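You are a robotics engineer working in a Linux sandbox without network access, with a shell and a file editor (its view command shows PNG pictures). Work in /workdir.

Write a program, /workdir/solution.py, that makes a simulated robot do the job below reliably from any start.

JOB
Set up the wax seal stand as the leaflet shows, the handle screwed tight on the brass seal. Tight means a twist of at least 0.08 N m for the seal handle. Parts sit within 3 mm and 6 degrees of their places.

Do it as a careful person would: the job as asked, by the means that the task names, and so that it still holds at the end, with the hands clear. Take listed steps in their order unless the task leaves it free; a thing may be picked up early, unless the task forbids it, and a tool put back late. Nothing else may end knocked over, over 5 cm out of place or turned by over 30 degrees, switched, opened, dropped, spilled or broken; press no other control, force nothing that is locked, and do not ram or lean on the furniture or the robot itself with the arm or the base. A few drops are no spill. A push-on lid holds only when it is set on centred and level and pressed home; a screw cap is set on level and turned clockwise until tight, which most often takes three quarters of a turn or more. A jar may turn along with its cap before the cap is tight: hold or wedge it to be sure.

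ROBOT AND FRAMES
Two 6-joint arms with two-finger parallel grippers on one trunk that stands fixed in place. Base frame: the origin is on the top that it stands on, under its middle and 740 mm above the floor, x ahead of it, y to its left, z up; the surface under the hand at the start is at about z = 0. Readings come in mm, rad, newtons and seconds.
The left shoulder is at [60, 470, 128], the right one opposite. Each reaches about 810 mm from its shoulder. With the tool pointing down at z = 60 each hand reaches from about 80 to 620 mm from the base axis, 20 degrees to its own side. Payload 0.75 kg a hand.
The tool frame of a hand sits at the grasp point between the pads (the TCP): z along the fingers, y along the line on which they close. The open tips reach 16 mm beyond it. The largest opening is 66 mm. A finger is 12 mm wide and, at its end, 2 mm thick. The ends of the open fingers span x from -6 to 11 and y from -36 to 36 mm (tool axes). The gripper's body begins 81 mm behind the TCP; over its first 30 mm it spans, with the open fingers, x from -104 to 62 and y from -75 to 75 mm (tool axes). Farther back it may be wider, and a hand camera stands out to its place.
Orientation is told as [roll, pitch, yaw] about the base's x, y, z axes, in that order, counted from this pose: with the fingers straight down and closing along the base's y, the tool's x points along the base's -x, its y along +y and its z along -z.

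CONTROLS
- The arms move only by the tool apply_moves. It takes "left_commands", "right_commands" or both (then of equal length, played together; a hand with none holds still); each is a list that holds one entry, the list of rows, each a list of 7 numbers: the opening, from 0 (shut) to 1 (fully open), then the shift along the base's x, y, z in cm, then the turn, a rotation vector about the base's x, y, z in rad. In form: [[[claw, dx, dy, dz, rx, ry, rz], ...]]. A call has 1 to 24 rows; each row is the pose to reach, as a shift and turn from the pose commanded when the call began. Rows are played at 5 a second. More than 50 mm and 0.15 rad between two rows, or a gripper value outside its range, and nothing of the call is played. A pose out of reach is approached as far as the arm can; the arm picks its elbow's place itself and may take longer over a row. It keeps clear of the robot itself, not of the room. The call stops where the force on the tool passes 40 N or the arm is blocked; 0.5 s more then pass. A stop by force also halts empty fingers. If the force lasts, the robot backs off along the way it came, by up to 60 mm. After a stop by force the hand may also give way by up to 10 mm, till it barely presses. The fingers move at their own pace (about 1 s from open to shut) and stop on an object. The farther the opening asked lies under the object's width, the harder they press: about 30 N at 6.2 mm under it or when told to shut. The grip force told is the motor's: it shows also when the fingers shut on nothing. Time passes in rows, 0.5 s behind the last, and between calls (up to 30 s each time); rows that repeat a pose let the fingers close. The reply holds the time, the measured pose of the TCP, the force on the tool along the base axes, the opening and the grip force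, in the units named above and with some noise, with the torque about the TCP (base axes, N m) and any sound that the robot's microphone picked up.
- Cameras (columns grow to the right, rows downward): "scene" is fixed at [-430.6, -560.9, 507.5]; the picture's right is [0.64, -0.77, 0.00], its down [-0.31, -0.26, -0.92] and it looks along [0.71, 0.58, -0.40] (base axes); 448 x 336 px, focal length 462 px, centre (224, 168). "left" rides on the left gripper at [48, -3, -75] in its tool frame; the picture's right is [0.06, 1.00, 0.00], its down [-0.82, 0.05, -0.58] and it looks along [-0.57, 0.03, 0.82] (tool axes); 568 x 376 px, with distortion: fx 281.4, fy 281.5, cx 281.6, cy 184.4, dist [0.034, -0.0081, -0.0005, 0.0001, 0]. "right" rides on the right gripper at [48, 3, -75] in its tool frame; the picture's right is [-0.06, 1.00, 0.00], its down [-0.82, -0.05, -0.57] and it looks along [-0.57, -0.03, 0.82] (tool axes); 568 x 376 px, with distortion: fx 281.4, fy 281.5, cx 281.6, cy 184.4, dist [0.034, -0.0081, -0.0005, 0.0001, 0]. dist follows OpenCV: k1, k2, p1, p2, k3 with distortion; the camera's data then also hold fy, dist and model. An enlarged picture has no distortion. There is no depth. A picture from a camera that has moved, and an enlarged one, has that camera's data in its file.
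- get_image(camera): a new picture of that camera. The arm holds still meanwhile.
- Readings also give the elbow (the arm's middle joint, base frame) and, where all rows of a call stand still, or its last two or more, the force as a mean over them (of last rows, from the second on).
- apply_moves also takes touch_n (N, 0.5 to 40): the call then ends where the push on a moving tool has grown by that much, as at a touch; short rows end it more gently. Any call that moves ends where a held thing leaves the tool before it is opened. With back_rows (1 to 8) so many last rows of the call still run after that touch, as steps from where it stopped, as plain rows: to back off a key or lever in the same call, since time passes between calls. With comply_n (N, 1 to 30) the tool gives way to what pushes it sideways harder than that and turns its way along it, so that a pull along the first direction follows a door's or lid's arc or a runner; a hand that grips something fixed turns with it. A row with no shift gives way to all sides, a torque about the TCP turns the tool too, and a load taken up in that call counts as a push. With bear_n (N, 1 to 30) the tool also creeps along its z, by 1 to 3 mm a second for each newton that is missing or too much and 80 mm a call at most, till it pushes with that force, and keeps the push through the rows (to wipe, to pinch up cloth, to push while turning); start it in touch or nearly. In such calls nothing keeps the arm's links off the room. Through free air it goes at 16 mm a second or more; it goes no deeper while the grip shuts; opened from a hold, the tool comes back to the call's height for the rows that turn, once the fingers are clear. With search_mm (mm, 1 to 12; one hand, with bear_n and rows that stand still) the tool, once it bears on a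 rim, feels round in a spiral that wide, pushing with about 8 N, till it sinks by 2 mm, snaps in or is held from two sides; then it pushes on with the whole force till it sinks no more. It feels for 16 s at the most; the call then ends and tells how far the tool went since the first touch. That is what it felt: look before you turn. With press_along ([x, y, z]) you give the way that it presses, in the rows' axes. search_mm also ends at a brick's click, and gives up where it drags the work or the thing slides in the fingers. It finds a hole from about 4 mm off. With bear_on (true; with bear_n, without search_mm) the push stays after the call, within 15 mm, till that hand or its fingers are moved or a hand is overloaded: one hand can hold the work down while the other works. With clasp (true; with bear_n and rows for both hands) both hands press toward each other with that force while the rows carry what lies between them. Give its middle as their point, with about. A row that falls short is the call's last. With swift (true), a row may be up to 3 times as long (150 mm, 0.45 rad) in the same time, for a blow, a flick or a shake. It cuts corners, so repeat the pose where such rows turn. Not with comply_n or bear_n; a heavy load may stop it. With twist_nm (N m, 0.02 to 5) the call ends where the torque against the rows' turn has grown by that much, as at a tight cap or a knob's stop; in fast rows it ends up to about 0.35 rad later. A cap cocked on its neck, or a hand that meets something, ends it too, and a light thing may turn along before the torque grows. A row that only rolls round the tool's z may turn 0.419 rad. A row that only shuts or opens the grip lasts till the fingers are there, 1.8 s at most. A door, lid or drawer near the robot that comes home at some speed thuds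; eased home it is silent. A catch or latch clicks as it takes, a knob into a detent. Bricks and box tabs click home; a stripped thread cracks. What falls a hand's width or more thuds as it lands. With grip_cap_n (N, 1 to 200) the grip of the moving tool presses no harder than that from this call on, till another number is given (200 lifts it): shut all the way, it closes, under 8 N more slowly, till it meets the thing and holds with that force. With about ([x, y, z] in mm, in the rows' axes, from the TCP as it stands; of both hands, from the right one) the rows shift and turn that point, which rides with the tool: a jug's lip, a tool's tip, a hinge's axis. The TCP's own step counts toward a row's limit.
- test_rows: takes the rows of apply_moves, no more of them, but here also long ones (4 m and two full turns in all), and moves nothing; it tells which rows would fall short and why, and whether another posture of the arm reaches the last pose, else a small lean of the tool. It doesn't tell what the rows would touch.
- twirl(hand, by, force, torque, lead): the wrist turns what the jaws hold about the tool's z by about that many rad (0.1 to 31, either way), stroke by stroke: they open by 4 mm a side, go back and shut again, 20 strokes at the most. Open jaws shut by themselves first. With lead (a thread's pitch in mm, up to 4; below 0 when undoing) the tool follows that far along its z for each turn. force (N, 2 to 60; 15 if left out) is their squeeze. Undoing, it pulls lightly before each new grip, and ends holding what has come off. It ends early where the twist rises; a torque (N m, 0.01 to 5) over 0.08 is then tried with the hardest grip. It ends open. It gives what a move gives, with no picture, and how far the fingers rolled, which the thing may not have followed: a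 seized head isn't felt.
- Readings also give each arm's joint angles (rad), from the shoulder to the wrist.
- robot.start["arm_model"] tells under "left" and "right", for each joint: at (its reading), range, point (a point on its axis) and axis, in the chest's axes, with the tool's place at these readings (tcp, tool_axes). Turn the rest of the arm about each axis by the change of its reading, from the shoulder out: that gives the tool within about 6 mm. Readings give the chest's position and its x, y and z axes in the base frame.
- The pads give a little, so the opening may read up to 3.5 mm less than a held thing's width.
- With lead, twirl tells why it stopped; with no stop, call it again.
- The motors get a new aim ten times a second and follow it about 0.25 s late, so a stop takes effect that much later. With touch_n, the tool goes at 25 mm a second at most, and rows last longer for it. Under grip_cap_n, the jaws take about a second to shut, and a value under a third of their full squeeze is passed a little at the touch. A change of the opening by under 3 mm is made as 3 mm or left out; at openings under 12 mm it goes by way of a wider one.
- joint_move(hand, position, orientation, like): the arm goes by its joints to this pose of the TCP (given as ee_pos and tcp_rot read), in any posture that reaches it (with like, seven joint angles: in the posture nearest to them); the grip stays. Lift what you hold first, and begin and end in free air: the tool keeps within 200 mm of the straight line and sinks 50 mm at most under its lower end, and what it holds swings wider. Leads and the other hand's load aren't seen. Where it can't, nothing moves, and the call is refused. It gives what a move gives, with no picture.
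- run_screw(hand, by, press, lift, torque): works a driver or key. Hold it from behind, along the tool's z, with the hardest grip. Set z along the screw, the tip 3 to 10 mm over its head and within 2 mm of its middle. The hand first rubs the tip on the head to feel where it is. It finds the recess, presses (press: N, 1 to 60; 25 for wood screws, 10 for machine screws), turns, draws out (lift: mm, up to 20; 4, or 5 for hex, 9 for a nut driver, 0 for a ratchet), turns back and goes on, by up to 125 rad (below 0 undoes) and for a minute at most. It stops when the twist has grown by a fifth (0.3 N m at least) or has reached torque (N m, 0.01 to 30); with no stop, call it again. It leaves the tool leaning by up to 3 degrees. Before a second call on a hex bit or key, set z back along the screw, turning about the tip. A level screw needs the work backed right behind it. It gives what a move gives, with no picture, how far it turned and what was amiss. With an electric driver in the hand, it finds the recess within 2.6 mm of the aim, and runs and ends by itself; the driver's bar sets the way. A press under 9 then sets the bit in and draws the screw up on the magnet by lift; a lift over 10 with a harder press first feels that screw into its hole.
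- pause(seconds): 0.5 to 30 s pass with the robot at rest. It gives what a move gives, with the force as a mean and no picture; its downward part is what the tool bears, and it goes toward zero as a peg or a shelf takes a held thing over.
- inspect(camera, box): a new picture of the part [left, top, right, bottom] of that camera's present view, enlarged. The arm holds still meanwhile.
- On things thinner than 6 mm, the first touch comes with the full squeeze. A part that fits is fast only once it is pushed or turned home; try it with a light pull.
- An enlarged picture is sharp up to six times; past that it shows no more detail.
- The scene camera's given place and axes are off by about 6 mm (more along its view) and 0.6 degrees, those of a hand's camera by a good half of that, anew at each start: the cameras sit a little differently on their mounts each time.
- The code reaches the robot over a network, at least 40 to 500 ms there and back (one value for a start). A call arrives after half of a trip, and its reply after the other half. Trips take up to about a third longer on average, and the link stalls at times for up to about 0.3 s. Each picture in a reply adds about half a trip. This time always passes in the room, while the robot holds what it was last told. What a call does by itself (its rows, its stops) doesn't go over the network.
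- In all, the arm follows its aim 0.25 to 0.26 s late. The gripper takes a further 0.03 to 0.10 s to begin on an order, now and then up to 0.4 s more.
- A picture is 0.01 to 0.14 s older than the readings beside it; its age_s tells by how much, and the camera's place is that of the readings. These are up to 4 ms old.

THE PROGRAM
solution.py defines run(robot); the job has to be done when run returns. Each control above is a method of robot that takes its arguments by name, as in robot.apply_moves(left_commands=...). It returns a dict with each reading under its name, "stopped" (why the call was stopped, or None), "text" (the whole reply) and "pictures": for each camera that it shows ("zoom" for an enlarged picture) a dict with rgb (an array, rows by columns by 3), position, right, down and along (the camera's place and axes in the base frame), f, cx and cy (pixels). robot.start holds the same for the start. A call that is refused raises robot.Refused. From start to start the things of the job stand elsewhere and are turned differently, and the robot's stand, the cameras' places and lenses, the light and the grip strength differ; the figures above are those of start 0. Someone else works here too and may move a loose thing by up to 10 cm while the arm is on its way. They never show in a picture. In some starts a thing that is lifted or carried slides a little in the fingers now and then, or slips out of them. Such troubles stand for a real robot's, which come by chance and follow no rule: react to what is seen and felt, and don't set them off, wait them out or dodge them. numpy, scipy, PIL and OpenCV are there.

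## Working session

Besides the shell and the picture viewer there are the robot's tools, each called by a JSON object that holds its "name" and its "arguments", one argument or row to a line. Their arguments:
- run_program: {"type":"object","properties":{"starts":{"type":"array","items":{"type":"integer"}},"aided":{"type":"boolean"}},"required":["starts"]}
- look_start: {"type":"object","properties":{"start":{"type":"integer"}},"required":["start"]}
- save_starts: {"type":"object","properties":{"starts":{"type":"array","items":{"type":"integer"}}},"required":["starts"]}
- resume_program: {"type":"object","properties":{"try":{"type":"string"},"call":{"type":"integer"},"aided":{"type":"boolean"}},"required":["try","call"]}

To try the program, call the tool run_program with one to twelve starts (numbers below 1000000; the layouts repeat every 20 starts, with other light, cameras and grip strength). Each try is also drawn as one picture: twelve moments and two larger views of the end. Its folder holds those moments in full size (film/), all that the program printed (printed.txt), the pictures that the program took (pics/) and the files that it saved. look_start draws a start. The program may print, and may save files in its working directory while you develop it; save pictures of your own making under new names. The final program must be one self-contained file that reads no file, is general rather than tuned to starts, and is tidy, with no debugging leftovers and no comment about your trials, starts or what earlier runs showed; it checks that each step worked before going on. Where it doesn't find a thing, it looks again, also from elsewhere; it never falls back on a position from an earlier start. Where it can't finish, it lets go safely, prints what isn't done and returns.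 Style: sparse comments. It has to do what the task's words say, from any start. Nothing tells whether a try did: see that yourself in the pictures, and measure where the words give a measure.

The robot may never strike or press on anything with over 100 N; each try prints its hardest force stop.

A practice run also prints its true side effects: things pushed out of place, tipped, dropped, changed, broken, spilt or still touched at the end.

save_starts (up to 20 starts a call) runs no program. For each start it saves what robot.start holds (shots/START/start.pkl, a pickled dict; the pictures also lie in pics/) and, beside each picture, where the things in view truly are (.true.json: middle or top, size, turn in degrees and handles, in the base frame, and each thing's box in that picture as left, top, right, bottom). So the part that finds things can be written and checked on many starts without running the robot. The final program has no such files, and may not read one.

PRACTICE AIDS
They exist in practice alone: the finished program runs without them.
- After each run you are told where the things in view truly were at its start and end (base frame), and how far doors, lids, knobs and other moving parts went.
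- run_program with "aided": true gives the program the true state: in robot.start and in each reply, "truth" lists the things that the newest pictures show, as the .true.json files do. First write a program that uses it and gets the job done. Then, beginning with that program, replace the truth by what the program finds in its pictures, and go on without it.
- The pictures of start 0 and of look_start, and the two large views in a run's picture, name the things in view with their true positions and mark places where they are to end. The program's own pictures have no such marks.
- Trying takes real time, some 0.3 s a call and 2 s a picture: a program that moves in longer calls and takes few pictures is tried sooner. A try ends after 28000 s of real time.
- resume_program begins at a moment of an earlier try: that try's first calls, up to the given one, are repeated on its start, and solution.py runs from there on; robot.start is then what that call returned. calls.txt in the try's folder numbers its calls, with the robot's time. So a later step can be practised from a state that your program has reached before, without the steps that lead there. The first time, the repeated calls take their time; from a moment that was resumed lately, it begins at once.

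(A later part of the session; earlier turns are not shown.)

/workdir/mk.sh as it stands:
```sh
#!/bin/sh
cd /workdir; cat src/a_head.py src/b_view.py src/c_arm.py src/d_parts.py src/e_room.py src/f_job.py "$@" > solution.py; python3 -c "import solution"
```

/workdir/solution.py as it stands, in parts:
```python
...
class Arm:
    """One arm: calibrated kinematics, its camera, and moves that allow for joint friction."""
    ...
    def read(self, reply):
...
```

```bash
cd /workdir && sed -n 900,1330p solution.py
```

```text
        for rest in self.rests if toppled else self.rests[:1]:
            spots = self.spots(rest, views, 4)
            for spot in list(spots) + [spot + step for spot in spots[:2] for step in ring(8, 0, count=5)[:, :2]]:
                fits.append(self.find_at(views, rest, spot))
                if fits[-1][1] > 0.55:
                    break
        return best_fit(fits)


def shows_wick(view, face):
    scale, shade = view.f / norm(view.cam.p - face.p), np.log(view.rgb.mean(2) + 10)
    dots = np.abs(cv2.GaussianBlur(shade, (0, 0), 0.35 * scale) - cv2.GaussianBlur(shade, (0, 0), 0.9 * scale))
    inner = view.pick(dots, view.project(face(turned(*[(r / 2, z) for r in range(1, 6) for z in (15, 17)]))))
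    outer = view.pick(dots, view.project(face(turned(*[(r, 15) for r in range(6, 13)]))))
    return inner.max() > 4 * np.percentile(outer, 90) + 0.012


def wick_mark(views, pose):
    """The wick shows as a dot on the tea light's top, and there is none on its bottom."""
    verdicts = []
    for view in views:
        side = unit(view.cam.p - pose.p - 8 * pose.R[:, 2]) @ pose.R[:, 2]
        if abs(side) > 0.2:
            face = pose if side > 0 else pose @ Pose(Z * 16, rot(X * np.pi))
            verdicts.append(1 if shows_wick(view, face) == (side > 0) else 0.3)
    return max(verdicts, default=1 if tilt(pose) < 45 * DEG else 0.96)


def stud_mark(views, pose):
    views = [view for view in views if angle(view.cam.p - pose.p, pose.R[:, 2]) < 65 * DEG]
    if not views:
        return 1 if tilt(pose) < 45 * DEG else 0.88
    return min(0.3 + 2.5 * STUD.fit(views, pose, [0.5] * 3 + [0.01] * 3, 1, 0.5)[1], 1)


def spoon_roll(views):
    """How the spoon has rolled about its round grip, in views within its supposed pose."""
    guesses = [Pose(R=rot(X * roll * DEG)) for roll in (0, -7, 7)]
    return best_fit(SPOON.fit(views, guess, [0.3, 0.5, 0.3, 0.1, 0.01, 0.01], 3, 0.5) for guess in guesses)


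def stove_turn(views):
    """How the stove is turned about its axis, by where its legs show, in views within its supposed pose."""
    turns = Pose(np.zeros((90, 3)), rot(np.outer(np.arange(-45, 45) * DEG, Z)))
    legs, score = turns(turned(*[(25.5, z) for z in range(2, 40, 2)], count=4)), 0
    for view in views:
        ray, uv = legs - view.cam.p, view.project(legs)
        radii = np.array([norm((legs + ray * ((z - legs[..., 2:]) / ray[..., 2:]))[..., :2]) for z in (41, 53)])
        free = ((radii > 31).all(0) | (radii < 13).all(0) | (view.cam.p[2] < 0)) & view.shows(uv)
        left, right = (view.sample(view.tones, view.project(legs + k * unit(np.cross(ray, Z)))) for k in (-4, 4))
        middle = view.sample(view.tones, uv)
        bar = np.sqrt(np.clip(((middle - left) * (middle - right)).sum(-1), 0, 4))
        score += (bar * (0.3 + view.pick(view.colours, uv)[..., COPPER]) * free).sum(1)
    score = sum(np.roll(score, k) for k in range(-2, 3)) / 5
    best = score.argmax()
    clear = score[best] > max(1.8 * np.roll(score, -best)[10:-9].max(), 6)
    return turns[best] if clear and abs(best - 45) > 2 else Pose()


STUD = Shape([(turned((4, 17.5), (4, 24), (3, 25)), GOLD)], [(ring(3, 25), GOLD)])
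LEGS = 25.5 * np.array([[1, 0], [0, 1], [-1, 0], [0, -1]])
SQUARE_POCKET = np.array([0, -68, 0])
TEA_LIGHT = Part(
    "tea light", [(turned((18, 0), (19.05, 1.25), (19.05, 15.9)), PALE)],
    [(ring(19.1, 15.9), PALE), (ring(18, 0), PALE), (ring(19.05, 1.4), PALE)], 1,
    [Rest(0, (PALE, 18, 16), [0]), Rest(180, (PALE, 18, 16), [0]), Rest(90, (PALE, 13, 25), range(0, 360, 15), 8)],
    mark=wick_mark)
# Upside down, it rests on its wax rather than on the cup's thin rim.
TEA_LIGHT.body[:, 2] = np.minimum(TEA_LIGHT.body[:, 2], 15)
STOVE = Part(
    "stove", [(turned((29.05, 41), (29.05, 53)), COPPER)]
    + [(turned((1.8, 0.2), (2.42, 1.2), (2.42, 41), at=at, count=12), COPPER) for at in LEGS],
    [(ring(29.05, 53), COPPER), (ring(15, 53), DARK)], 90,
    [Rest(0, (COPPER, 28, 53), range(0, 90, 15)), Rest(180, (COPPER, 28, 12), range(0, 90, 15)),
     Rest(78, (COPPER, 18, 32), range(0, 360, 10), 45, True, 45)], window=[ring(15, 53), ring(15, 48)])
SPOON = Part(
    "spoon", [(turned((9.9, -12.8), (15.6, -6.4), (17.6, 0)), GOLD),
              (turned((1.6, 19), (1.6, 45), count=12)[:, [2, 0, 1]], GOLD),
              (turned((4.8, 45), (6.25, 49), (6.25, 101), (3.8, 105))[:, [2, 0, 1]], BROWN)],
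    [(ring(15.8, 0), WAX)], 360,
    [Rest(0, (WAX, 15, 14), range(0, 360, 5), 0, True), Rest(180, (GOLD, 16, 8), range(0, 360, 5), 0, True)])
SEAL = Part(
    "seal", [(np.r_[square(11, 0), square(12.05, 1), square(12.05, 17)], GOLD),
             (turned((4, 17), (4, 24), (3, 25)), GOLD)],
    [(square(12.05, 17), GOLD)], 90,
    [Rest(0, (GOLD, 13, 14), [0, 30, 60]), Rest(90, (GOLD, 13, 16), range(0, 360, 20), 10),
     Rest(139, (GOLD, 13, 16), range(0, 360, 20), 9)], mark=stud_mark)
HANDLE = Part(
    "handle", [(turned((8, 0), (8, 12)), GOLD), (turned((8, 12), (7, 28.4)), BROWN),
               (turned((7, 28.4), (13, 46), (13, 62), (7, 69)), BROWN)], [], 1,
    [Rest(90, (BROWN, 13, 13), range(0, 360, 10), 51, True), Rest(0, (BROWN, 13, 55), [0])])
PARTS = [TEA_LIGHT, STOVE, SPOON, SEAL, HANDLE]
STAND_TOP = Shape([], [(ring(3.1, STAND_Z, at, 16), DARK) for at in LEGS]
                  + [(ring(19.65, STAND_Z), GREY), (square(12.5, STAND_Z) + SQUARE_POCKET, GREY),
                     (square(1, STAND_Z) * [*STAND_HALF, 1], PALE)])
FINGERTIPS = Shape([(points, DARK) for points in finger_points(FULL_OPENING, FINGER[[0, 3]])],
                   counts=lambda points: points[:, 2] > -6)


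class Block:
    """An obstacle: a box whose edges along its own z are rounded."""

    def __init__(self, middle, half, rounding=0.0, R=np.eye(3)):
        self.pose, self.half, self.rounding = Pose(middle, R), np.array(half, float), rounding

    def at(self, pose):
        pose = pose @ self.pose
        return Block(pose.p, self.half, self.rounding, pose.R)

    def distance(self, points):
        d = np.abs((points - self.pose.p) @ self.pose.R) - self.half
        flat = d[..., :2] + self.rounding
        side = norm(np.maximum(flat, 0)) + np.minimum(flat.max(-1), 0) - self.rounding
        return np.hypot(np.maximum(side, 0), np.maximum(d[..., 2], 0)) + np.minimum(np.maximum(side, d[..., 2]), 0)


def drum(middle, radius, half_length, R=np.eye(3)):
    return Block(middle, [radius, radius, half_length], radius, R)


GROUND = [Block([0, 0, -100], [2000, 2000, 100]), Block([*MAT_MID, 0], [*MAT_HALF, MAT_Z])]
STAND = Block([0, 0, 0], [*STAND_HALF, STAND_Z])
FORK = [drum([0, 78, 50], 5, 25), Block([0, 78, 80], [11, 4, 7])]
PEG_AND_REST = [drum([-28, -218, 9], 4.5, 10), Block([-56, 234, 10], [14, 5, 10])]
# The leaflet leans back from its foot. As long as no part lies there, all room behind the mat is kept out of.
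LEAFLET = Block([150, 0, 140], [150, 230, 170]).at(Pose(-4 * X, rot(Y * 23 * DEG)))
REAR = Block([150, 0, 140], [150, 600, 170]).at(Pose(160 * X, rot(Y * 23 * DEG)))
# The trunk and the shoulders, in the base frame.
ROBOT = [drum([8, 0, 0], 52, 58), drum([8, 0, 0], 36, 120), drum([-15, 0, 0], 35, 500)]
ROBOT += [drum([60, y, 0], radius, height) for y in (470, -470) for radius, height in ((105, 40), (75, 170))]
# How far an arm may lean out past its own base; there is a wall on the right.
ELBOW_ROOM = {"left": 120, "right": 55}
LOW_PARTS = Block([0, 0, 0], [600, 600, 36])
BULK = {TEA_LIGHT: [drum([0, 0, 8], 19, 8)],
        STOVE: [drum([0, 0, 26.5], 29, 26.5)],
        SPOON: [drum([0, 0, -6], 17.6, 6.5), Block([30, 0, 0], [16, 2, 2]),
                drum([75, 0, 0], 6.3, 30, rot(Y * 90 * DEG))],
        SEAL: [Block([0, 0, 8.5], [12, 12, 8.5]), drum([0, 0, 21], 4, 4)],
        HANDLE: [drum([0, 0, 18], 8, 18), drum([0, 0, 52], 13, 17)]}


def ground_level(points, margin=0.0):
    """Height of table, mat, stand or pocket under the points; the margin shrinks what is raised."""
    xy = points[..., :2]
    on_mat, on_stand = (np.abs(xy - MAT_MID) < MAT_HALF - margin).all(-1), (np.abs(xy) < STAND_HALF - margin).all(-1)
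    in_pocket = (norm(xy) < 19.65 + margin) | (np.abs(xy - SQUARE_POCKET[:2]) < 12.5 + margin).all(-1)
    return np.select([in_pocket, on_stand, on_mat], [POCKET_Z, STAND_Z, MAT_Z], 0.0)


def find_leaflet(views):
    """The room that the leaflet takes, by where the bare table is seen to end behind the mat."""
    options = np.mgrid[144:270:2, -12:13].reshape(2, -1).T
    feet = Pose(options[:, :1] * X, rot(options[:, 1:] * DEG * Z))
    line, steps, seen = np.outer(np.arange(-400, 401, 10), Y), 0, 0.5
    for view in views:
        before, behind = (view.project(feet(line + X * k)) for k in (-4, 5))
        shown, wood = view.shows(before) & view.shows(behind), view.colours[..., WOOD]
        steps, seen = steps + shown * (view.pick(wood, before) - view.pick(wood, behind)), seen + shown
    score = cv2.blur(steps / seen, (43, 1), borderType=cv2.BORDER_CONSTANT)
    foot, middle = np.unravel_index(score.argmax(), score.shape)
    return LEAFLET.at(feet[foot] @ Pose(line[middle])) if score.max() > 0.5 else REAR


def gap(points, blocks):
    return reduce(np.minimum, (block.distance(points) for block in blocks))


def hand_balls(width):
    fingers = np.concatenate(finger_points(width))
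    return np.r_[np.c_[fingers, np.zeros(len(fingers))], BODY]


def arm_balls(arm, q):
    """Middles of balls along the forearm and the hand, for keeping the arms apart."""
    tool, _, joints = arm.chain(q)
    elbow, wrist = joints[..., 2, :], joints[..., 4, :]
    forearm = np.stack([elbow + (wrist - elbow) * k for k in (0, 0.25, 0.5, 0.75)], -2)
    return arm.base()(forearm), arm.base()(tool(np.r_[BODY[:, :3], [[0, 0, -45], [0, 0, -10]]]))


def shoulder_gap(arm, q):
    """About how far the hand stays from where the robot would stop it short of its own shoulder."""
    foot = drum(arm.points[1] * [1, 1, 0], 112, 66)
    return (foot.distance(arm.chain(q)[0](np.outer([0, -45, -95], Z))) - [38, 61, 79]).min(-1)


def clearance(arm, q, blocks, width, other=None, load=None):
    """Least gap between the arm (with a load of points in the tool's frame) and its surroundings."""
    balls = hand_balls(width)
    if load is not None:
        balls = np.r_[balls, np.c_[load, np.zeros(len(load))]]
    forearm, hand = arm_balls(arm, q)
    mine = np.concatenate([forearm, hand], -2)
    beyond_base = arm.sign * (mine[..., 1] - arm.base()(arm.points)[1, 1])
    least = np.min([(gap(arm.tool(q)(balls[:, :3]), blocks) - balls[:, 3]).min(-1),
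                    gap(forearm, blocks).min(-1) - 45, ELBOW_ROOM[arm.side] - beyond_base.max(-1)], axis=0)
    if other is not None:
        theirs = np.concatenate(arm_balls(other, other.q))
        least = np.minimum(least, norm(mine[..., None, :] - theirs).min((-1, -2)) - 100)
    return least


class Fitting:
    """How a part is held and where it goes.

    It is `width` wide between the fingers. The `seating` grasps put it in place, the `turning` ones
    only lay it elsewhere or another way up. It meets its seat `entry` above its goal, with this much
    `slack`, and any of the `turns` about the vertical will do there. It is aimed `drop` above its goal.
    """

    def __init__(self, width, seating, turning, goal, entry, slack, turns, drop=0.0):
        self.width, self.entry, self.slack, self.drop = width, entry, slack, drop
        self.seating = len(seating)
        self.grasps = Pose.stack([grasp for grasp, _ in seating + turning])
        self.costs = np.array([cost for _, cost in seating + turning])
        self.goals = Pose.stack([goal.moved(turn=Z * turn * DEG) for turn in turns])


def grasps_at(spot, depth, yaws, leans, cost=0, level=True, pad=3.0, roll=0):
    """Grasps with the fingertips that deep beyond the spot, each with its cost; `level` ones should not lean."""
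    found = [(rot(X * roll * DEG) @ facing(yaw * DEG, lean * DEG), cost + level * (lean / 12) ** 2)
             for yaw in yaws for lean in leans]
    return [(Pose(spot - axes @ [pad, 0, FINGER[0, 0] - depth], axes), cost) for axes, cost in found]


def turning_grasps(spot, depth, yaws, leans, cost=0):
    return grasps_at(spot, depth, yaws, [side * lean for lean in leans for side in (1, -1)], cost, False)


LEANS, AROUND, SQUARELY = range(-24, 25, 12), range(0, 360, 20), range(0, 360, 90)
SEAL_HOME = SQUARE_POCKET + Z * POCKET_Z
# The thread's length, the turn of one stroke, and the twist aimed at beyond the wrist's friction.
THREAD, STROKE, TIGHT = 5.0, 2.5, 0.15
FITTINGS = {
    TEA_LIGHT: Fitting(
        38, grasps_at(Z * 10, 4.8, AROUND, LEANS) + grasps_at(Z * 12, 4, AROUND, LEANS, 4),
        turning_grasps(Z * 8.5, 4.5, [0, 180], [36, 45, 54, 90, 126, 135, 144])
        + grasps_at(Z * 4, 4, range(0, 360, 45), [180], level=False),
        Pose(Z * POCKET_Z), 7, 0.55, range(0, 360, 40), 2.5),
    STOVE: Fitting(
        58, grasps_at(Z * 47, 17, SQUARELY, LEANS)
        + grasps_at(Z * 47, 17, [yaw for yaw in range(0, 360, 15) if yaw % 90], LEANS, 1),
        turning_grasps(Z * 47, 12, range(0, 360, 15), [42])
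        + turning_grasps(Z * 45, 4.5, range(45, 360, 90), [80, 122, 134, 180]),
        Pose(Z * POCKET_Z), 7, 0.55, SQUARELY),
    SPOON: Fitting(
        12.5, [grasp for x, cost in ((56, 0), (50, 1), (63, 2), (94, 8))
               for grasp in grasps_at(X * x, 6, [180], range(-30, 31, 6), cost)],
        [grasp for x in (56, 70, 82, 95) for roll in (0, -18, 18)
         for grasp in grasps_at(X * x, 6 - abs(roll) / 7, [0, 180], LEANS, x / 20, roll=roll)]
        + [grasp for x in (66, 80) for grasp in turning_grasps(X * x, 4, [0, 180], [122, 130, 138, 160, 180])],
        Pose([0, 0, 82.3], rot(Z * 90 * DEG)), 11, 0.7, [0]),
    SEAL: Fitting(
        24, grasps_at(Z * 10, 5.3, SQUARELY, LEANS) + grasps_at(Z * 12, 4, SQUARELY, LEANS, 6),
        turning_grasps(Z * 9, 5, SQUARELY, [35, 45, 55, 90, 115, 135]),
        Pose(SEAL_HOME), 7, 0.5, SQUARELY, 3),
    HANDLE: Fitting(
        26, grasps_at(Z * 54, 14, range(0, 360, 30), [0], pad=0),
        grasps_at(Z * 54, 10, [0, 180], [-108, -96, -84, -72, -66, -60, -54, -48, -42, 50, 72, 90, 108], level=False)
        + grasps_at(Z * 54, 6, [-20, 20, 160, 200], [-108, -90, -72, -54, 72, 90, 108], 2, level=False),
        Pose(SEAL_HOME + Z * (17 + THREAD)), 3, 0.6, range(0, 360, 30)),
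}
# An overturned spoon is stood on its bowl like this, and falls the right way up.
STEEP = Rest(-64, None, [])
# Height of the first lift, height in the end, and share of the way toward free air.
WAYS_OUT = [(0, 0, 0), (47, 47, 0), (60, 60, 0), (74, 74, 0), (100, 100, 0), (47, 74, 0.4), (74, 74, 0.4),
            (130, 130, 0), (47, 105, 0.7), (105, 105, 0.4), (105, 105, 0.9), (150, 150, 0.6)]
# Points that the left hand looks at (x, y, yaw of the view); the right hand mirrors them.
SURVEY = [(80, 220, 20), (-100, 230, 170), (-80, 70, 120), (90, 50, 40)]
LOOKOUTS = [(-60, 200, 80), (80, 170, 80), (-90, 60, 60), (90, 40, 110), (-20, 330, 90), (-170, 170, 110),
            (120, 330, 20), (-150, 300, 130), (170, 140, 30)]
SPARE_SPOTS = [(x, side * y) for side in (1, -1) for x, y in ((-40, 160), (20, 200), (75, 150), (90, 45))]


def backed(pose, distance):
    """The pose drawn back along its own z."""
    return pose @ Pose(-Z * distance)


class Job:
    def __init__(self, robot):
        self.robot = robot
        self.arms = [Arm(robot, "left"), Arm(robot, "right")]
        self.places, self.seated = {}, {}
        self.surveyed = self.tight = False
        self.stand = Pose()
        self.leaflet = self.rear = REAR
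        self.held = self.hold = self.carrier = None
        self.failures = {part: np.zeros((2, 1, len(FITTINGS[part].costs))) for part in PARTS}
        self.choice = None

    # Moving about

    def other(self, arm):
        return self.arms[arm is self.arms[0]]

    def room(self, arm, without=None):
        blocks = GROUND + [STAND, self.leaflet, self.rear] + FORK + PEG_AND_REST
        blocks += [block.at(arm.base()) for block in ROBOT]
        return blocks + [block.at(pose) for part, pose in self.places.items() if part is not without
                         for block in BULK[part]]

    def airspace(self, arm):
        """What to pass over, wherever the loose parts may have been put meanwhile."""
        blocks = self.room(arm, self.held) + [LOW_PARTS]
        if STOVE not in self.seated and self.held is not STOVE:
            middle = self.places[STOVE].p * [1, 1, 0] if STOVE in self.places else np.zeros(3)
            blocks.append(drum(middle, 130 if STOVE in self.places else 600, 62))
        return blocks

    def ways_out(self, arm, q, blocks, load):
        """Joint waypoints that lift the hand and draw it toward free air, each way with its clearance."""
        tool, balls, ways = arm.tool(q), hand_balls(arm.width), []
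        lowest = (tool(balls[:, :3])[:, 2] - balls[:, 3]).min()
        lowest = lowest if load is None else min(lowest, tool(load)[:, 2].min())
        inward, steps = (np.array([-10, arm.sign * 130, 0]) - tool.p) * [1, 1, 0], np.arange(1, 5)[:, None] / 4
        for first, level, pull in WAYS_OUT:
            lift, end = Z * max(first - lowest, 0), Z * max(level - lowest, 0) + pull * inward
            shifts = np.r_[steps * lift, lift + steps * (end - lift)]
            qs, ok = arm.solve(Pose(tool.p + shifts, np.broadcast_to(tool.R, (8, 3, 3))), q)
            if ok.all():
                ways.append((qs, clearance(arm, qs[3:], blocks, arm.width, self.other(arm), load).min()))
        return [way for way in ways if way[1] > 2]

    def route(self, arm, start, goal):
        """Legs of joint waypoints that lift the hand, swing it over and lower it, or None."""
        load = self.hold(self.held.points[::3]) if self.held and arm is self.carrier else None
        blocks, best = self.airspace(arm), (0, None)
        outs, backs = (self.ways_out(arm, q, blocks, load) for q in (start, goal))
        for i, k in sorted(np.ndindex(len(outs), len(backs)), key=lambda pair: sum(pair) + max(pair)):
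            (out, first), (back, last) = outs[i], backs[k]
            if min(first, last) > best[0] + 2:
                swing = clearance(arm, np.linspace(out[-1], back[-1], 30), blocks, arm.width, self.other(arm), load)
                least = min(first, last, swing.min())
                if least > best[0] + 2:
                    best = least, [out, back[-1:], np.r_[back[::-1], [goal]]]
                if least > 9:
                    break
        return best[1]

    def travel(self, arm, goal):
        legs = self.route(arm, arm.q, goal)
        if legs is None:
            via = arm.solve(arm.base() @ Pose([290, arm.sign * 160, 200], facing(-arm.sign)))[0]
            via[5] = (arm.q[5] + goal[5]) / 2
            first, second = self.route(arm, arm.q, via), self.route(arm, via, goal)
            if first is None or second is None:
                raise Blocked("there is no free way for the %s arm" % arm.side)
            legs = first + second
        for leg in legs:
            if np.abs(leg[-1] - arm.q).max() > 0.02:
                steps = [q for q, before in zip(leg, np.r_[[arm.q], leg]) if np.abs(q - before).max() > 1e-3]
                check(arm.follow(steps, 20 if self.held else 30))

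    def park(self, arm):
        if np.abs(arm.parked() - arm.q).max() > 0.1:
            self.travel(arm, arm.parked())

    def aim(self, arm, point, distance, yaw, slant):
        """Points the hand's camera at the point, as nearly from the given side and slant as it can."""
        self.park(self.other(arm))
        options = np.array(list(product(range(0, 360, 15), range(-30, 31, 15), (1, 1.25))))
        axes = rot(Z * options[:, :1] * DEG) @ rot(Y * options[:, 1:2] * DEG) @ DOWN
        cams = Pose(0 * options, axes) @ arm.camera_mount()
        sight = cams.R @ unit(np.array([0, -0.28, 1]))
        q, ok = arm.solve(Pose(point - sight * distance * options[:, 2:] - cams.p, axes))
        ok &= clearance(arm, q, self.airspace(arm), FULL_OPENING, self.other(arm)) > 14
        cost = np.abs(angle(sight, -Z) / DEG - slant) / 10 + np.abs((options[:, 0] - yaw + 180) % 360 - 180) / 40
        cost += 3 * options[:, 2] + 4 * np.maximum(np.abs(q[:, 0]) - 1.8, 0)
        for goal in q[ok][np.argsort(cost[ok])[:5]]:
            with suppress(Blocked):
                self.travel(arm, goal)
                return arm.fix(arm.look())
        return None

    # Finding things

    def find_mat(self, arm):
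        check(self.other(arm).follow([self.other(arm).parked()]))
        for x, y, z, yaw, lean in ((250, 170, 210, 60, 20), (230, 190, 170, 75, 25), (280, 200, 240, 90, 25),
                                   (220, 170, 190, 30, 25), (260, 170, 150, 90, 5)):
            pose = arm.base() @ Pose([x, arm.sign * y, z], facing(-arm.sign * yaw * DEG, lean * DEG))
            check(arm.follow([arm.solve(pose)[0]]))
            view = arm.look()
            read, fix = view.cam, fix_on_mat(view, True, True)
            view.cam = fix[0] if fix else read
            offset = stand_offset(view) if fix else None
            if offset is not None:
                arm.cal[18:20] = arm.cal_mean[18:20] = arm.cal[18:20] + (view.cam.p - offset - read.p)[:2]
                arm.fixes.append((view.q, view.cam.moved(-offset), fix[1]))
                arm.calibrate()
                return view
        raise Lost("the mat was not found")

    def survey(self):
        first = [self.find_mat(arm) for arm in self.arms]
        views = []
        for arm, view in zip(self.arms, first):
            own = [view] + [self.aim(arm, [x, arm.sign * y, 10], 290, -arm.sign * yaw, 15) for x, y, yaw in SURVEY]
            more = (self.aim(arm, [x, arm.sign * y, 10], 290, -arm.sign * yaw, 15) for x, y, yaw in LOOKOUTS[::-1])
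            own = [view for view in own if view]
            while not arm.find_fingers(own):
                own.append(next(filter(None, more), None))
                if own[-1] is None:
                    raise Lost("the fingertips were not found in the %s camera" % arm.side)
            for view in own:
                arm.place_view(view)
            views += own
        self.leaflet, self.surveyed = find_leaflet(views), True
        for part in PARTS:
            pose, share = part.find(views)
            if share > 0.45:
                self.places[part] = pose
        for part in PARTS:
            if part not in self.places:
                with suppress(Lost):
                    self.search(part)

    def search(self, part, near=None):
        """Looks all over the table for a part, beginning where it was last."""
        self.places.pop(part, None)
        spots = [(x, side * y, -side * yaw) for x, y, yaw in LOOKOUTS for side in (1, -1)]
        if near is not None:
            spots = [(*near[:2], -np.sign(near[1]) * 90)] + sorted(spots, key=lambda spot: norm(spot[:2] - near[:2]))
        for x, y, yaw in spots:
            view = self.aim(self.arms[int(y < 0)], [x, y, 10], 270, yaw, 22)
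            pose, share = part.find([view], True) if view else (None, 0)
            if share > 0.5:
                self.places[part] = pose
                return
        raise Lost("the %s was not found" % part.name)
```

```bash
cd /workdir && sed -n 1330,1750p solution.py
```

```text
        raise Lost("the %s was not found" % part.name)

    def notice(self, arm, view):
        """Takes note of loose parts that the view shows in new places. Returns whether there are any."""
        moved = False
        for part, pose in list(self.places.items()):
            if part in self.seated or part is self.held:
                continue
            now, share = part.follow([view], pose) if part.shown(view, pose) > 0.5 else (None, 0)
            if share < 0.6:
                now, share = best_fit([(now, share), part.find([view])])
            if share > 0.55 and part.shown(view, now) > 0.6 and part.apart(now, pose) > 5:
                self.places[part] = part.measure([view, arm.zoom(view, now(part.points))], now)[0]
                moved |= part.apart(self.places[part], pose) > 5
        return moved

    # Planning

    def efforts(self, arm, part, places, grasps):
        """Joint angles and effort (infinite where it cannot be done) for each place with each grasp."""
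        tools = places[:, None] @ grasps
        qs, efforts = np.zeros(tools.p.shape[:2] + (6,)), np.full(tools.p.shape[:2], np.inf)
        index = np.argwhere((tools.R[..., 2, 2] < -0.24) & (np.abs(tools.R[..., 2, 1]) < 0.5))
        if len(index) == 0:
            return qs, efforts
        blocks, width = self.room(arm, part), min(FITTINGS[part].width + 8, FULL_OPENING)
        raised = [block for block in blocks if block not in GROUND + [STAND]]
        q, (bend, least) = None, np.full((2, len(index)), np.inf)
        for back, lift in ((0, 0), (45, 0), (0, 45)):
            near, ok = arm.solve(backed(tools[tuple(index.T)], back).moved(Z * lift), q)
            if not ok.any():
                return qs, efforts
            index, q, near = index[ok], (near if q is None else q)[ok], near[ok]
            bend = np.minimum(bend[ok], near[:, 2])
            least = np.minimum(least[ok], clearance(arm, near, raised, width) - 0.08 * (back + lift))
        least = np.minimum(least, clearance(arm, q, GROUND + [STAND], width) * 3 + 3)
        limit = np.minimum(q - arm.limits[:, 0], arm.limits[:, 1] - q).min(-1)
        effort = 0.15 / np.maximum(limit, 0.05) + 8 / np.maximum(least, 0.5) + 0.25 / np.maximum(bend - 0.45, 0.05) ** 2
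        effort += q[:, 3] ** 2 + 0.3 / q[:, 4] + 8 * tools.R[(*index.T, 2, 1)] ** 2
        effort += 2 * np.maximum(20 - shoulder_gap(arm, q), 0)
        qs[tuple(index.T)], efforts[tuple(index.T)] = q, np.where(least > 1, effort, np.inf)
        return qs, efforts

    def spare_places(self, part, lying):
        """Poses in which the part could be put down on free parts of the mat, lying in one of these ways."""
        lying = [pose.moved(-pose(part.middle[None])[0] * [1, 1, 0]) for pose in lying]
        poses = Pose.stack([Pose([*spot, 0], rot(Z * yaw * DEG)) @ pose
                            for spot in SPARE_SPOTS for yaw in range(0, 360, 30) for pose in lying])
        points = poses(part.points[::3])
        blocks = [block for block in self.room(self.arms[0], part) if block not in GROUND]
        return poses[(gap(points, blocks).min(-1) > 20) & (ground_level(points, 5) > 0).all(-1)]

    def plan(self, part):
        """The next move on the part's easiest way to its seat (arm, grasp, place, whether it is the last), or None."""
        def either_arm(places, grasps):
            return (np.array(column) for column in zip(*[self.efforts(arm, part, places, grasps) for arm in self.arms]))

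        fitting = FITTINGS[part]
        q_start, start = either_arm(Pose.stack([self.places[part]]), fitting.grasps)
        start += 5 * self.failures[part]
        overturned = part is SPOON and tilt(self.places[part]) > 90 * DEG
        if overturned:
            places = self.spare_places(part, part.on_mat([STEEP]))
            q_end, end = either_arm(places, fitting.grasps)
        else:
            places = fitting.goals
            q_end, end = either_arm(self.stand @ places.moved(Z * fitting.drop), fitting.grasps[:fitting.seating])
        best, spare = (np.inf, None), None
        for moves in range(1, 5):
            count = end.shape[2]
            swing = np.abs(q_end - q_start[:, :, :count]).sum(-1)
            total = start[..., :count] + fitting.costs[:count] + end + 0.3 * swing
            side, place, grasp = np.unravel_index(total.argmin(), total.shape)
            if total.min() < best[0]:
                last = moves == 1 and not overturned
                best = total.min(), (self.arms[side], fitting.grasps[grasp], places[place], last)
                self.choice = part, (side, 0, grasp)
            if best[0] < 16 * moves or not np.isfinite(start).any():
                break
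            if spare is None:
                places = self.spare_places(part, part.on_mat(part.rests))
                q_end, spare = either_arm(places, fitting.grasps)
            onward = (spare[..., :count] + fitting.costs[:count] + end.min(1, keepdims=True)).min((0, 2))
            end = spare + onward[:, None] + 6
        return best[1]

    # Taking parts

    def reach_for(self, part):
        """Brings a hand over the part, measuring it from two sides. Returns the plan for it."""
        for _ in range(7):
            if part not in self.places:
                self.search(part)
            plan = self.plan(part)
            if not plan and self.rear is REAR and self.places[part].p[0] > 100:
                self.rear = REAR.at(Pose(100 * X))
                plan = self.plan(part)
            arm = plan[0] if plan else self.arms[int(self.places[part].p[1] < 0)]
            if arm.opening < FULL_OPENING:
                check(arm.grip(FULL_OPENING))
            pose = self.places[part]
            middle, sight = pose(part.middle[None])[0], (pose @ plan[1]).R @ -X if plan else X
            yaw = np.arctan2(sight[1], sight[0]) / DEG
            aside = self.aim(arm, middle, 190, yaw + 70, 30)
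            if aside and self.notice(arm, aside):
                continue
            if plan:
                self.travel(arm, arm.solve(backed(pose @ plan[1], 45))[0])
            near = arm.fix(arm.look()) if plan else self.aim(arm, middle, 150, yaw - 20, 20)
            if near and self.notice(arm, near):
                continue
            share = 0
            if near:
                views = [near, arm.zoom(near, pose(part.points))] + [aside] * bool(aside and near.fixed)
                self.places[part], share = part.measure(views, pose)
            if share < 0.3:
                self.search(part, pose.p)
            elif plan and norm(pose.to(self.places[part])[3:]) < 12 * DEG and norm(pose.p - self.places[part].p) < 8:
                return plan
        raise Lost("no way was found to take the %s" % part.name)

    def take(self, arm, part, grasp):
        width, pose = FITTINGS[part].width, self.places[part] @ grasp
        tips = pose(np.concatenate(finger_points(min(width + 9, FULL_OPENING))))
        pose = pose.moved(Z * max((ground_level(tips) + 0.5 - tips[:, 2]).max(), 0))
        check(arm.grip(width + 9))
        for distance in (22, 9, 3, 0):
            check(arm.straight(backed(pose, distance), 10))
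        arm.settle(pose, [1.2, 1.2, 0.8])
        self.hold = arm.tool().inv() @ self.places[part]
        self.hold.p[1] -= self.hold(grasp.p[None])[0, 1]
        self.close_on(arm, part)
        self.held, self.carrier = part, arm
        check(arm.straight(arm.tool().moved(Z * 14), 6))
        self.check_hold(arm, True)

    def close_on(self, arm, part):
        arm.grip(0)
        if not -5 < arm.width - FITTINGS[part].width < 2.5:
            raise Trouble("the %s was not gripped" % part.name)

    def check_hold(self, arm, first=False):
        """Measures how the part lies in the fingers, and the stand if that is near."""
        part = self.held
        view = arm.fix(arm.look())
        views = [view, arm.zoom(view, (view.tool @ self.hold)(part.points))]
        hold, share = part.gripped([v.within(view.tool) for v in views], self.hold, first)
        if share < 0.2:
            raise Trouble("the %s is not seen in the hand" % part.name)
        self.hold = hold
        if norm(view.tool.p - self.stand.p) < 160:
            self.measure_stand(view)

    def measure_stand(self, view):
        """Checks whether the stand has slid on the mat."""
        covering = [(part, self.places[part]) for part in self.seated] + [(self.held, view.tool @ self.hold)]
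        for part, pose in covering:
            for points, _ in part.pieces:
                view.cover(pose(points), 3)
        home = STAND_TOP.fit([view], Pose(), [0.4, 0.4, 0.01, 0.001, 0.001, 0.005], 2)
        slid = STAND_TOP.fit([view], self.stand, [3, 3, 0.01, 0.001, 0.001, 0.02])
        stand, share = slid if slid[1] > home[1] + 0.06 else home
        if share > 0.35:
            self.stand = stand

    def let_go(self, arm):
        part = self.held
        self.places[part] = arm.tool() @ self.hold
        self.held = None
        arm.grip(FITTINGS[part].width + 9)
        self.withdraw(arm)

    def withdraw(self, arm):
        for distance in (12, 30):
            check(arm.straight(backed(arm.tool(), distance), 8))

    def set_down(self, arm, place):
        self.travel(arm, arm.solve(place.moved(Z * 25) @ self.hold.inv())[0])
        with suppress(Trouble):
            self.check_hold(arm)
        for above in (12, 5, 1, -1.5):
            check(arm.straight(place.moved(Z * above) @ self.hold.inv(), 6))
        part = self.held
        self.let_go(arm)
        self.places[part] = place
        if part is SPOON and abs(place.R[2, 0]) > 0.5:
            self.search(part, place.p)

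    # Seating parts

    def seat(self, arm, goal):
        """Lowers the held part to its goal on the stand, and lets it go once it is seen to be in."""
        part, entry = self.held, FITTINGS[self.held].entry

        def over(height):
            return self.stand @ goal.moved(Z * height) @ self.hold.inv()

        def offset():
            return (arm.tool() @ self.hold).p - (self.stand @ goal).p

        def lowest():
            """The height at which the fingertips reach the stand's top."""
            return max(STAND_Z - over(0)(finger_points(arm.width)[0])[:, 2].min(), 0)

        def lined_up(slack):
            """Sinks in small steps, until it happens to hover right over the seat."""
            for above in (4, 2.5, 1.5, 1):
                pose = over(entry + above)
                if norm(arm.tool().to(pose)[3:]) < 0.5 * DEG:
                    pose = arm.tool().moved(Z * (entry + above) - offset())
                check(arm.straight(pose))
                if offset()[2] < entry + 2.5 and norm(offset()[:2]) < slack:
                    return True
                if offset()[2] < entry + 0.3:
                    return False
            return False

        self.travel(arm, arm.solve(over(entry + 22))[0])
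        self.check_hold(arm)
        check(arm.straight(over(entry + 13), 8))
        for attempt in range(15):
            check(arm.straight(over(entry + 7), 8))
            if attempt % 3 == 0:
                self.check_hold(arm)
            floor = max(entry - 4, lowest())
            if lined_up(FITTINGS[part].slack * (1 + attempt / 20)) or offset()[2] < entry - 1.2:
                check(arm.straight(arm.tool().moved(Z * min(floor - offset()[2], 0)), 2))
                self.check_hold(arm)
                if offset()[2] < (entry + floor) / 2 + 0.3:
                    break
            check(arm.straight(arm.tool().moved(Z * (entry + 10 - offset()[2])), 8))
        else:
            raise Trouble("the %s did not go in" % part.name)
        if part is HANDLE:
            goal = goal.moved(turn=-Z * np.clip(arm.limits[5, 1] - 0.2 - arm.q[5], 0, 0.8))
            check(arm.straight(over(-0.5)))
        elif offset()[2] > lowest() + 1.5:
            check(arm.straight(over(lowest()), 2))
        self.let_go(arm)

    def tighten(self):
        """Screws the handle down stroke by stroke, until the wrist feels it tight."""
        fitting, here = FITTINGS[HANDLE], Pose.stack([self.places[HANDLE]])
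        arm = min(self.arms, key=lambda arm: self.efforts(arm, HANDLE, here, fitting.grasps[:fitting.seating])[1].min())

        def over(height):
            sight = arm.tool().R @ -X
            return Pose(self.places[HANDLE].p + Z * height, facing(np.arctan2(sight[1], sight[0])))

        self.park(self.other(arm))
        check(arm.grip(fitting.width + 12))
        start = arm.solve(over(120))[0]
        self.travel(arm, np.r_[start[:5], -STROKE / 2])
        check(arm.anchor())
        check(arm.straight(over(105)))
        self.measure_handle(arm)
        for height in (90, 70, 57):
            check(arm.straight(over(height), 10))
        frictions = [0.04]
        for stroke in range(18):
            to_go = self.measure_handle(arm)
            if stroke > 6 and to_go > THREAD - 0.5:
                del self.seated[HANDLE]
                raise Trouble("the handle's thread did not catch")
            arm.settle(over(57), [0.5, 0.5, 2.5])
            check(arm.bear_down())
            self.close_on(arm, HANDLE)
            if stroke > 1 and to_go > THREAD - 0.5:
                check(arm.straight(arm.tool().moved(-Z)))
            if to_go > 1:
                arm.roll(STROKE, twist_nm=0.25)
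            ceiling = arm.tool().p[2] + 1.5
            while to_go <= 1 and arm.q[5] < STROKE / 2 and arm.tool().p[2] < ceiling and not self.tight:
                check(arm.roll(0.1))
                self.tight = arm.bears_twist(np.mean(frictions) + TIGHT) and to_go < 0.9
            check(arm.grip(fitting.width + 12))
            if self.tight:
                self.seated[HANDLE] = self.seated[HANDLE].moved(-Z * THREAD)
                return check(arm.straight(over(115), 8))
            check(arm.roll(-STROKE / 2 - arm.q[5], 0.35))
            frictions.append(-arm.twist)
        raise Trouble("the handle did not get tight")

    def measure_handle(self, arm):
        """How far the handle, standing on the stud, is still above the seal."""
        view = arm.fix(arm.look())
        views = [view, arm.zoom(view, self.places[HANDLE](HANDLE.points))]
        pose, share = HANDLE.fit(views, self.places[HANDLE], [2, 2, 2, 0.03, 0.03, 0.01], 3, 0.5)
        miss = (self.stand.inv() @ pose).p - self.seated[HANDLE].p
        if share < 0.25 or norm(miss[:2]) > 4 or tilt(pose) > 8 * DEG:
            raise Trouble("the handle does not stand on the seal")
        self.places[HANDLE] = pose
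        return miss[2] + THREAD

    def in_place(self, arm, part, goal, yaws):
        """Whether the part is seen to sit in its seat. In doubt, views from more sides are added."""
        views = []
        for yaw in yaws:
            view = arm.fix(arm.look()) if yaw is None else self.aim(arm, goal(part.middle[None])[0], 170, yaw, 35)
            if view is None:
                continue
            views += [view, arm.zoom(view, goal(part.points))]
            seated = part.fit(views, goal, [0.5, 0.5, 0.5, 0.01, 0.01, 0.02], 2)
            guesses = goal, goal.moved(Z * FITTINGS[part].entry)
            other = best_fit(part.fit(views, guess, [4, 4, 4, 0.15, 0.15, 0.1]) for guess in guesses)
            self.places[part], share = other if other[1] > seated[1] + 0.08 else seated
            if part is SPOON:
                roll, share = spoon_roll([v.within(other[0]) for v in views])
                self.places[part] = other[0] @ roll
            miss = goal.to(self.places[part])
            if share * part.marked(views, goal) > 0.33 and norm(miss[:3]) < 2.5 and norm(miss[3:5]) < 3.5 * DEG:
                return True
        return False

    def review(self):
        """Looks at the topmost seated parts again, and takes those that have moved for loose."""
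        for arm, stack in zip(self.arms, ((SPOON, STOVE, TEA_LIGHT), (HANDLE, SEAL))):
            for part in [part for part in stack if part in self.seated]:
                goal = self.places[part] if part is HANDLE else self.stand @ self.seated[part]
                if self.in_place(arm, part, goal, (0, 70, -70)):
                    break
                del self.seated[part]
                self.tight &= part is not HANDLE

    # The job

    def move(self, part):
        """Seats the part, or puts it down where it can be taken for that."""
        arm, grasp, place, final = self.reach_for(part)
        self.take(arm, part, grasp)
        if not final:
            return self.set_down(arm, place)
        self.seat(arm, place)
        if self.in_place(arm, part, self.stand @ place, (None, 0, 70, -70)):
            self.seated[part] = place

    def put_aside(self, arm):
        """Puts the held part down on the mat: in one of its rests if that can be done, else as it is held."""
        part = self.held
        check(arm.straight(arm.tool().moved(Z * 15), 8))
        as_held = part.dropped(Pose(FREE_MAT, arm.tool().R @ self.hold.R))
        for lying in [part.on_mat(part.rests)] + [[as_held.moved(Z * height)] for height in (0, 6, 15)]:
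            places = self.spare_places(part, lying)
            effort = self.efforts(arm, part, places, Pose.stack([self.hold.inv()]))[1][:, 0]
            for k in np.argsort(effort + norm(places.p - arm.tool().p) / 100)[:min(np.isfinite(effort).sum(), 5)]:
                with suppress(Blocked):
                    return self.set_down(arm, places[k])
        raise Trouble("there is no place to put down the %s" % part.name)

    def empty_hands(self):
        """Puts down what is held and frees the fingers. Returns the part that was lost, if any."""
        arm, part = self.carrier, self.held
        if part:
            arm.grip(0)
            if arm.width > FITTINGS[part].width - 6:
                return self.put_aside(arm)
            self.held = None
            self.places[part] = arm.tool() @ self.hold
            check(arm.straight(arm.tool().moved(Z * 25), 8))
            arm.grip(FULL_OPENING)
            return part
        for arm in self.arms:
            if arm.opening < FULL_OPENING:
                arm.grip(max(arm.opening, arm.width + 9 * (arm.opening == 0)))
                self.withdraw(arm)
        return None

    def undone(self):
        steps = ["the %s is not in its place" % part.name for part in PARTS if part not in self.seated]
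        return steps + ["the handle is not screwed tight"] * (not self.tight)

    def work(self):
        setbacks, failed = 0, False
        for _ in range(40):
            try:
                if failed:
                    lost = self.empty_hands()
                    near = lost and self.places.pop(lost).p
                    self.review()
                    if lost:
                        self.search(lost, near)
                    failed = False
                if not self.surveyed:
                    self.survey()
                loose = [part for part in PARTS if part not in self.seated]
                if loose:
                    self.move(loose[0])
                    continue
                if not self.tight:
                    self.tighten()
                self.review()
                if not self.undone():
                    return
            except (Trouble, self.robot.Refused) as trouble:
                setbacks, failed = setbacks + (5 if isinstance(trouble, Lost) else 1), True
                if self.choice:
                    self.failures[self.choice[0]][self.choice[1]] += 1
                if setbacks > 14:
                    raise

    def leave(self):
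        with suppress(Trouble, self.robot.Refused):
            self.empty_hands()
        for arm in self.arms:
            with suppress(Trouble, self.robot.Refused):
                self.park(arm)


def run(robot):
    job = Job(robot)
    try:
        job.work()
    except (Trouble, robot.Refused) as trouble:
        print("Stopped: %s." % trouble)
    job.leave()
    print("Not done: %s." % "; ".join(job.undone()) if job.undone() else "Done.")
```

```bash
cd /workdir && python3 - <<'E'
p='src/f_job.py'
s=open(p).read()
s=s.replace("""        self.robot = robot
        self.arms = [Arm(robot, "left"), Arm(robot, "right")]
""","""        self.troubles = Trouble, ValueError, robot.Refused
        self.arms = [Arm(robot, "left"), Arm(robot, "right")]
""")
s=s.replace("except (Trouble, self.robot.Refused) as trouble:","except self.troubles as trouble:")
s=s.replace("suppress(Trouble, self.robot.Refused)","suppress(*self.troubles)")
s=s.replace("    except (Trouble, robot.Refused) as trouble:","    except Exception as trouble:")
open(p,'w').write(s)
E
grep -n "self.robot\|troubles" src/f_job.py; grep -n "\.robot" src/z_log.py | head; ./mk.sh; python3 - <<'E'
import ast,re,collections
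src=open('/workdir/solution.py').read()
t=ast.parse(src)
names=collections.Counter(re.findall(r'[A-Za-z_][A-Za-z_0-9]*',src))
defs=set()
for n in ast.walk(t):
    if isinstance(n,(ast.FunctionDef,ast.ClassDef)): defs.add(n.name)
    if isinstance(n,ast.Name) and isinstance(n.ctx,ast.Store): defs.add(n.id)
    if isinstance(n,ast.Attribute) and isinstance(n.ctx,ast.Store): defs.add(n.attr)
    if isinstance(n,ast.arg): defs.add(n.arg)
print([d for d in defs if names[d]<2])
E
tail -12 solution.py; grep -n "print\|open(" solution.py
```

```text
82:        self.troubles = Trouble, ValueError, robot.Refused
624:            except self.troubles as trouble:
632:        with suppress(*self.troubles):
635:            with suppress(*self.troubles):
16:        except (Trouble, _job[0].robot.Refused) as e:
['__call__', '__matmul__', '__getitem__', 'run']
            with suppress(*self.troubles):
                self.park(arm)


def run(robot):
    job = Job(robot)
    try:
        job.work()
    except Exception as trouble:
        print("Stopped: %s." % trouble)
    job.leave()
    print("Not done: %s." % "; ".join(job.undone()) if job.undone() else "Done.")
1743:        print("Stopped: %s." % trouble)
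1745:    print("Not done: %s." % "; ".join(job.undone()) if job.undone() else "Done.")
```

```bash
cd /workdir && sed -i 's/except (Trouble, _job\[0\].robot.Refused) as e:/except _job[0].troubles as e:/' src/z_log.py && cat src/z_log.py | head -40; cat ev.sh; cat tr.sh; cp solution.py final_candidate.py
```

```text
import sys, pickle, traceback, time as _time
_log = open('log.txt', 'w'); _views = []; _calls = [0]; _job = [None]; _depth = [0]
np.set_printoptions(suppress=True, linewidth=200, precision=2)
def L(*a):
    print('%4d' % _calls[0], ' ' * _depth[0], *a, file=_log, flush=True)
def P(p):
    return None if p is None else '%s %s' % (p.p.round(2), np.degrees(rotvec(p.R)).round(1))
def wrap(cls, name, before=None, after=None):
    f = getattr(cls, name)
    def g(*a, **k):
        if before: L(name, before(*a, **k))
        _depth[0] += 1
        try: r = f(*a, **k)
        except _job[0].troubles as e:
            L(name, 'TROUBLE', e); raise
        finally: _depth[0] -= 1
        if after:
            t = after(r, *a, **k)
            if t is not None: L(name, '->', t)
        return r
    setattr(cls, name, g)
def _pack(v):
    return v if isinstance(v, dict) else dict(new=True, rgb=v.rgb.astype('u1'), K=v.K, dist=v.dist, p=v.cam.p, R=v.cam.R, tool=(v.tool.p, v.tool.R), width=v.width, grey=v.grey, side=v.side, call=v.call, held=v.held, hold=v.hold and (v.hold.p, v.hold.R), fixed=v.fixed)
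def _keep(v, a, box=None):
    _views.append(v); v.side = a.side; v.call = _calls[0]; v.held = _job[0].held and _job[0].held.name; v.hold = _job[0].hold
    if len(_views) > 13: _views[:-1] = [_pack(x) for x in _views[:-1]]
wrap(Arm, 'look', None, _keep)
_look = Arm.look
def _look2(a, box=None):
    q = a.q.copy(); t = a.tool(); v = _look(a, box)
    if np.abs(q - a.q).max() > .001: L('   crept', np.degrees(a.q - q), t.to(a.tool())[:3])
    return v
Arm.look = _look2
_fix = Arm.fix
def _fix2(a, v):
    t = a.tool(); r = _fix(a, v)
    if v.fixed and norm(t.p - a.tool().p) > .7: L('   refix', t.to(a.tool()) * [1, 1, 1, 57, 57, 57], 'resid', a.fixes[-1][1].to(v.cam) * [1, 1, 1, 57, 57, 57], 'sd', np.sqrt(np.diag(a.fixes[-1][2]))[:3])
    return r
#!/bin/sh
for d in "$@"; do echo "=== $d"; grep -aE 'TOPPL|TROUBLE|measure ->|in_place|search [a-z]+( light)? $|CALL|set_down|  seat ' $d/log.txt | grep -vE 'move TROUBLE|joint_move|pause|twist_nm' | sed 's/  */ /g; s/\[ /[/g; s/CALL apply_moves {} stopped in row [0-9]* //; s/\] \[.*\] tilt/]/; s/measure -> //; s/in_place -> True \([a-z ]*\) miss.*/OK \1/; s/^ //' | cut -c1-90 | tr '\n' '|'; echo; done
#!/bin/sh
for d in runs/$1_*; do echo "== $d: $(grep -E 'TROUBLE|CALL|in_place -> False|search [a-z]+( light)? $' $d/log.txt | grep -vE 'move TROUBLE|joint_move|pause|twist_nm' | sed 's/  */ /g; s/CALL apply_moves {} stopped in row [0-9]* //' | cut -c1-${2:-75} | head -${3:-8} | tr '\n' '|')"; done
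```

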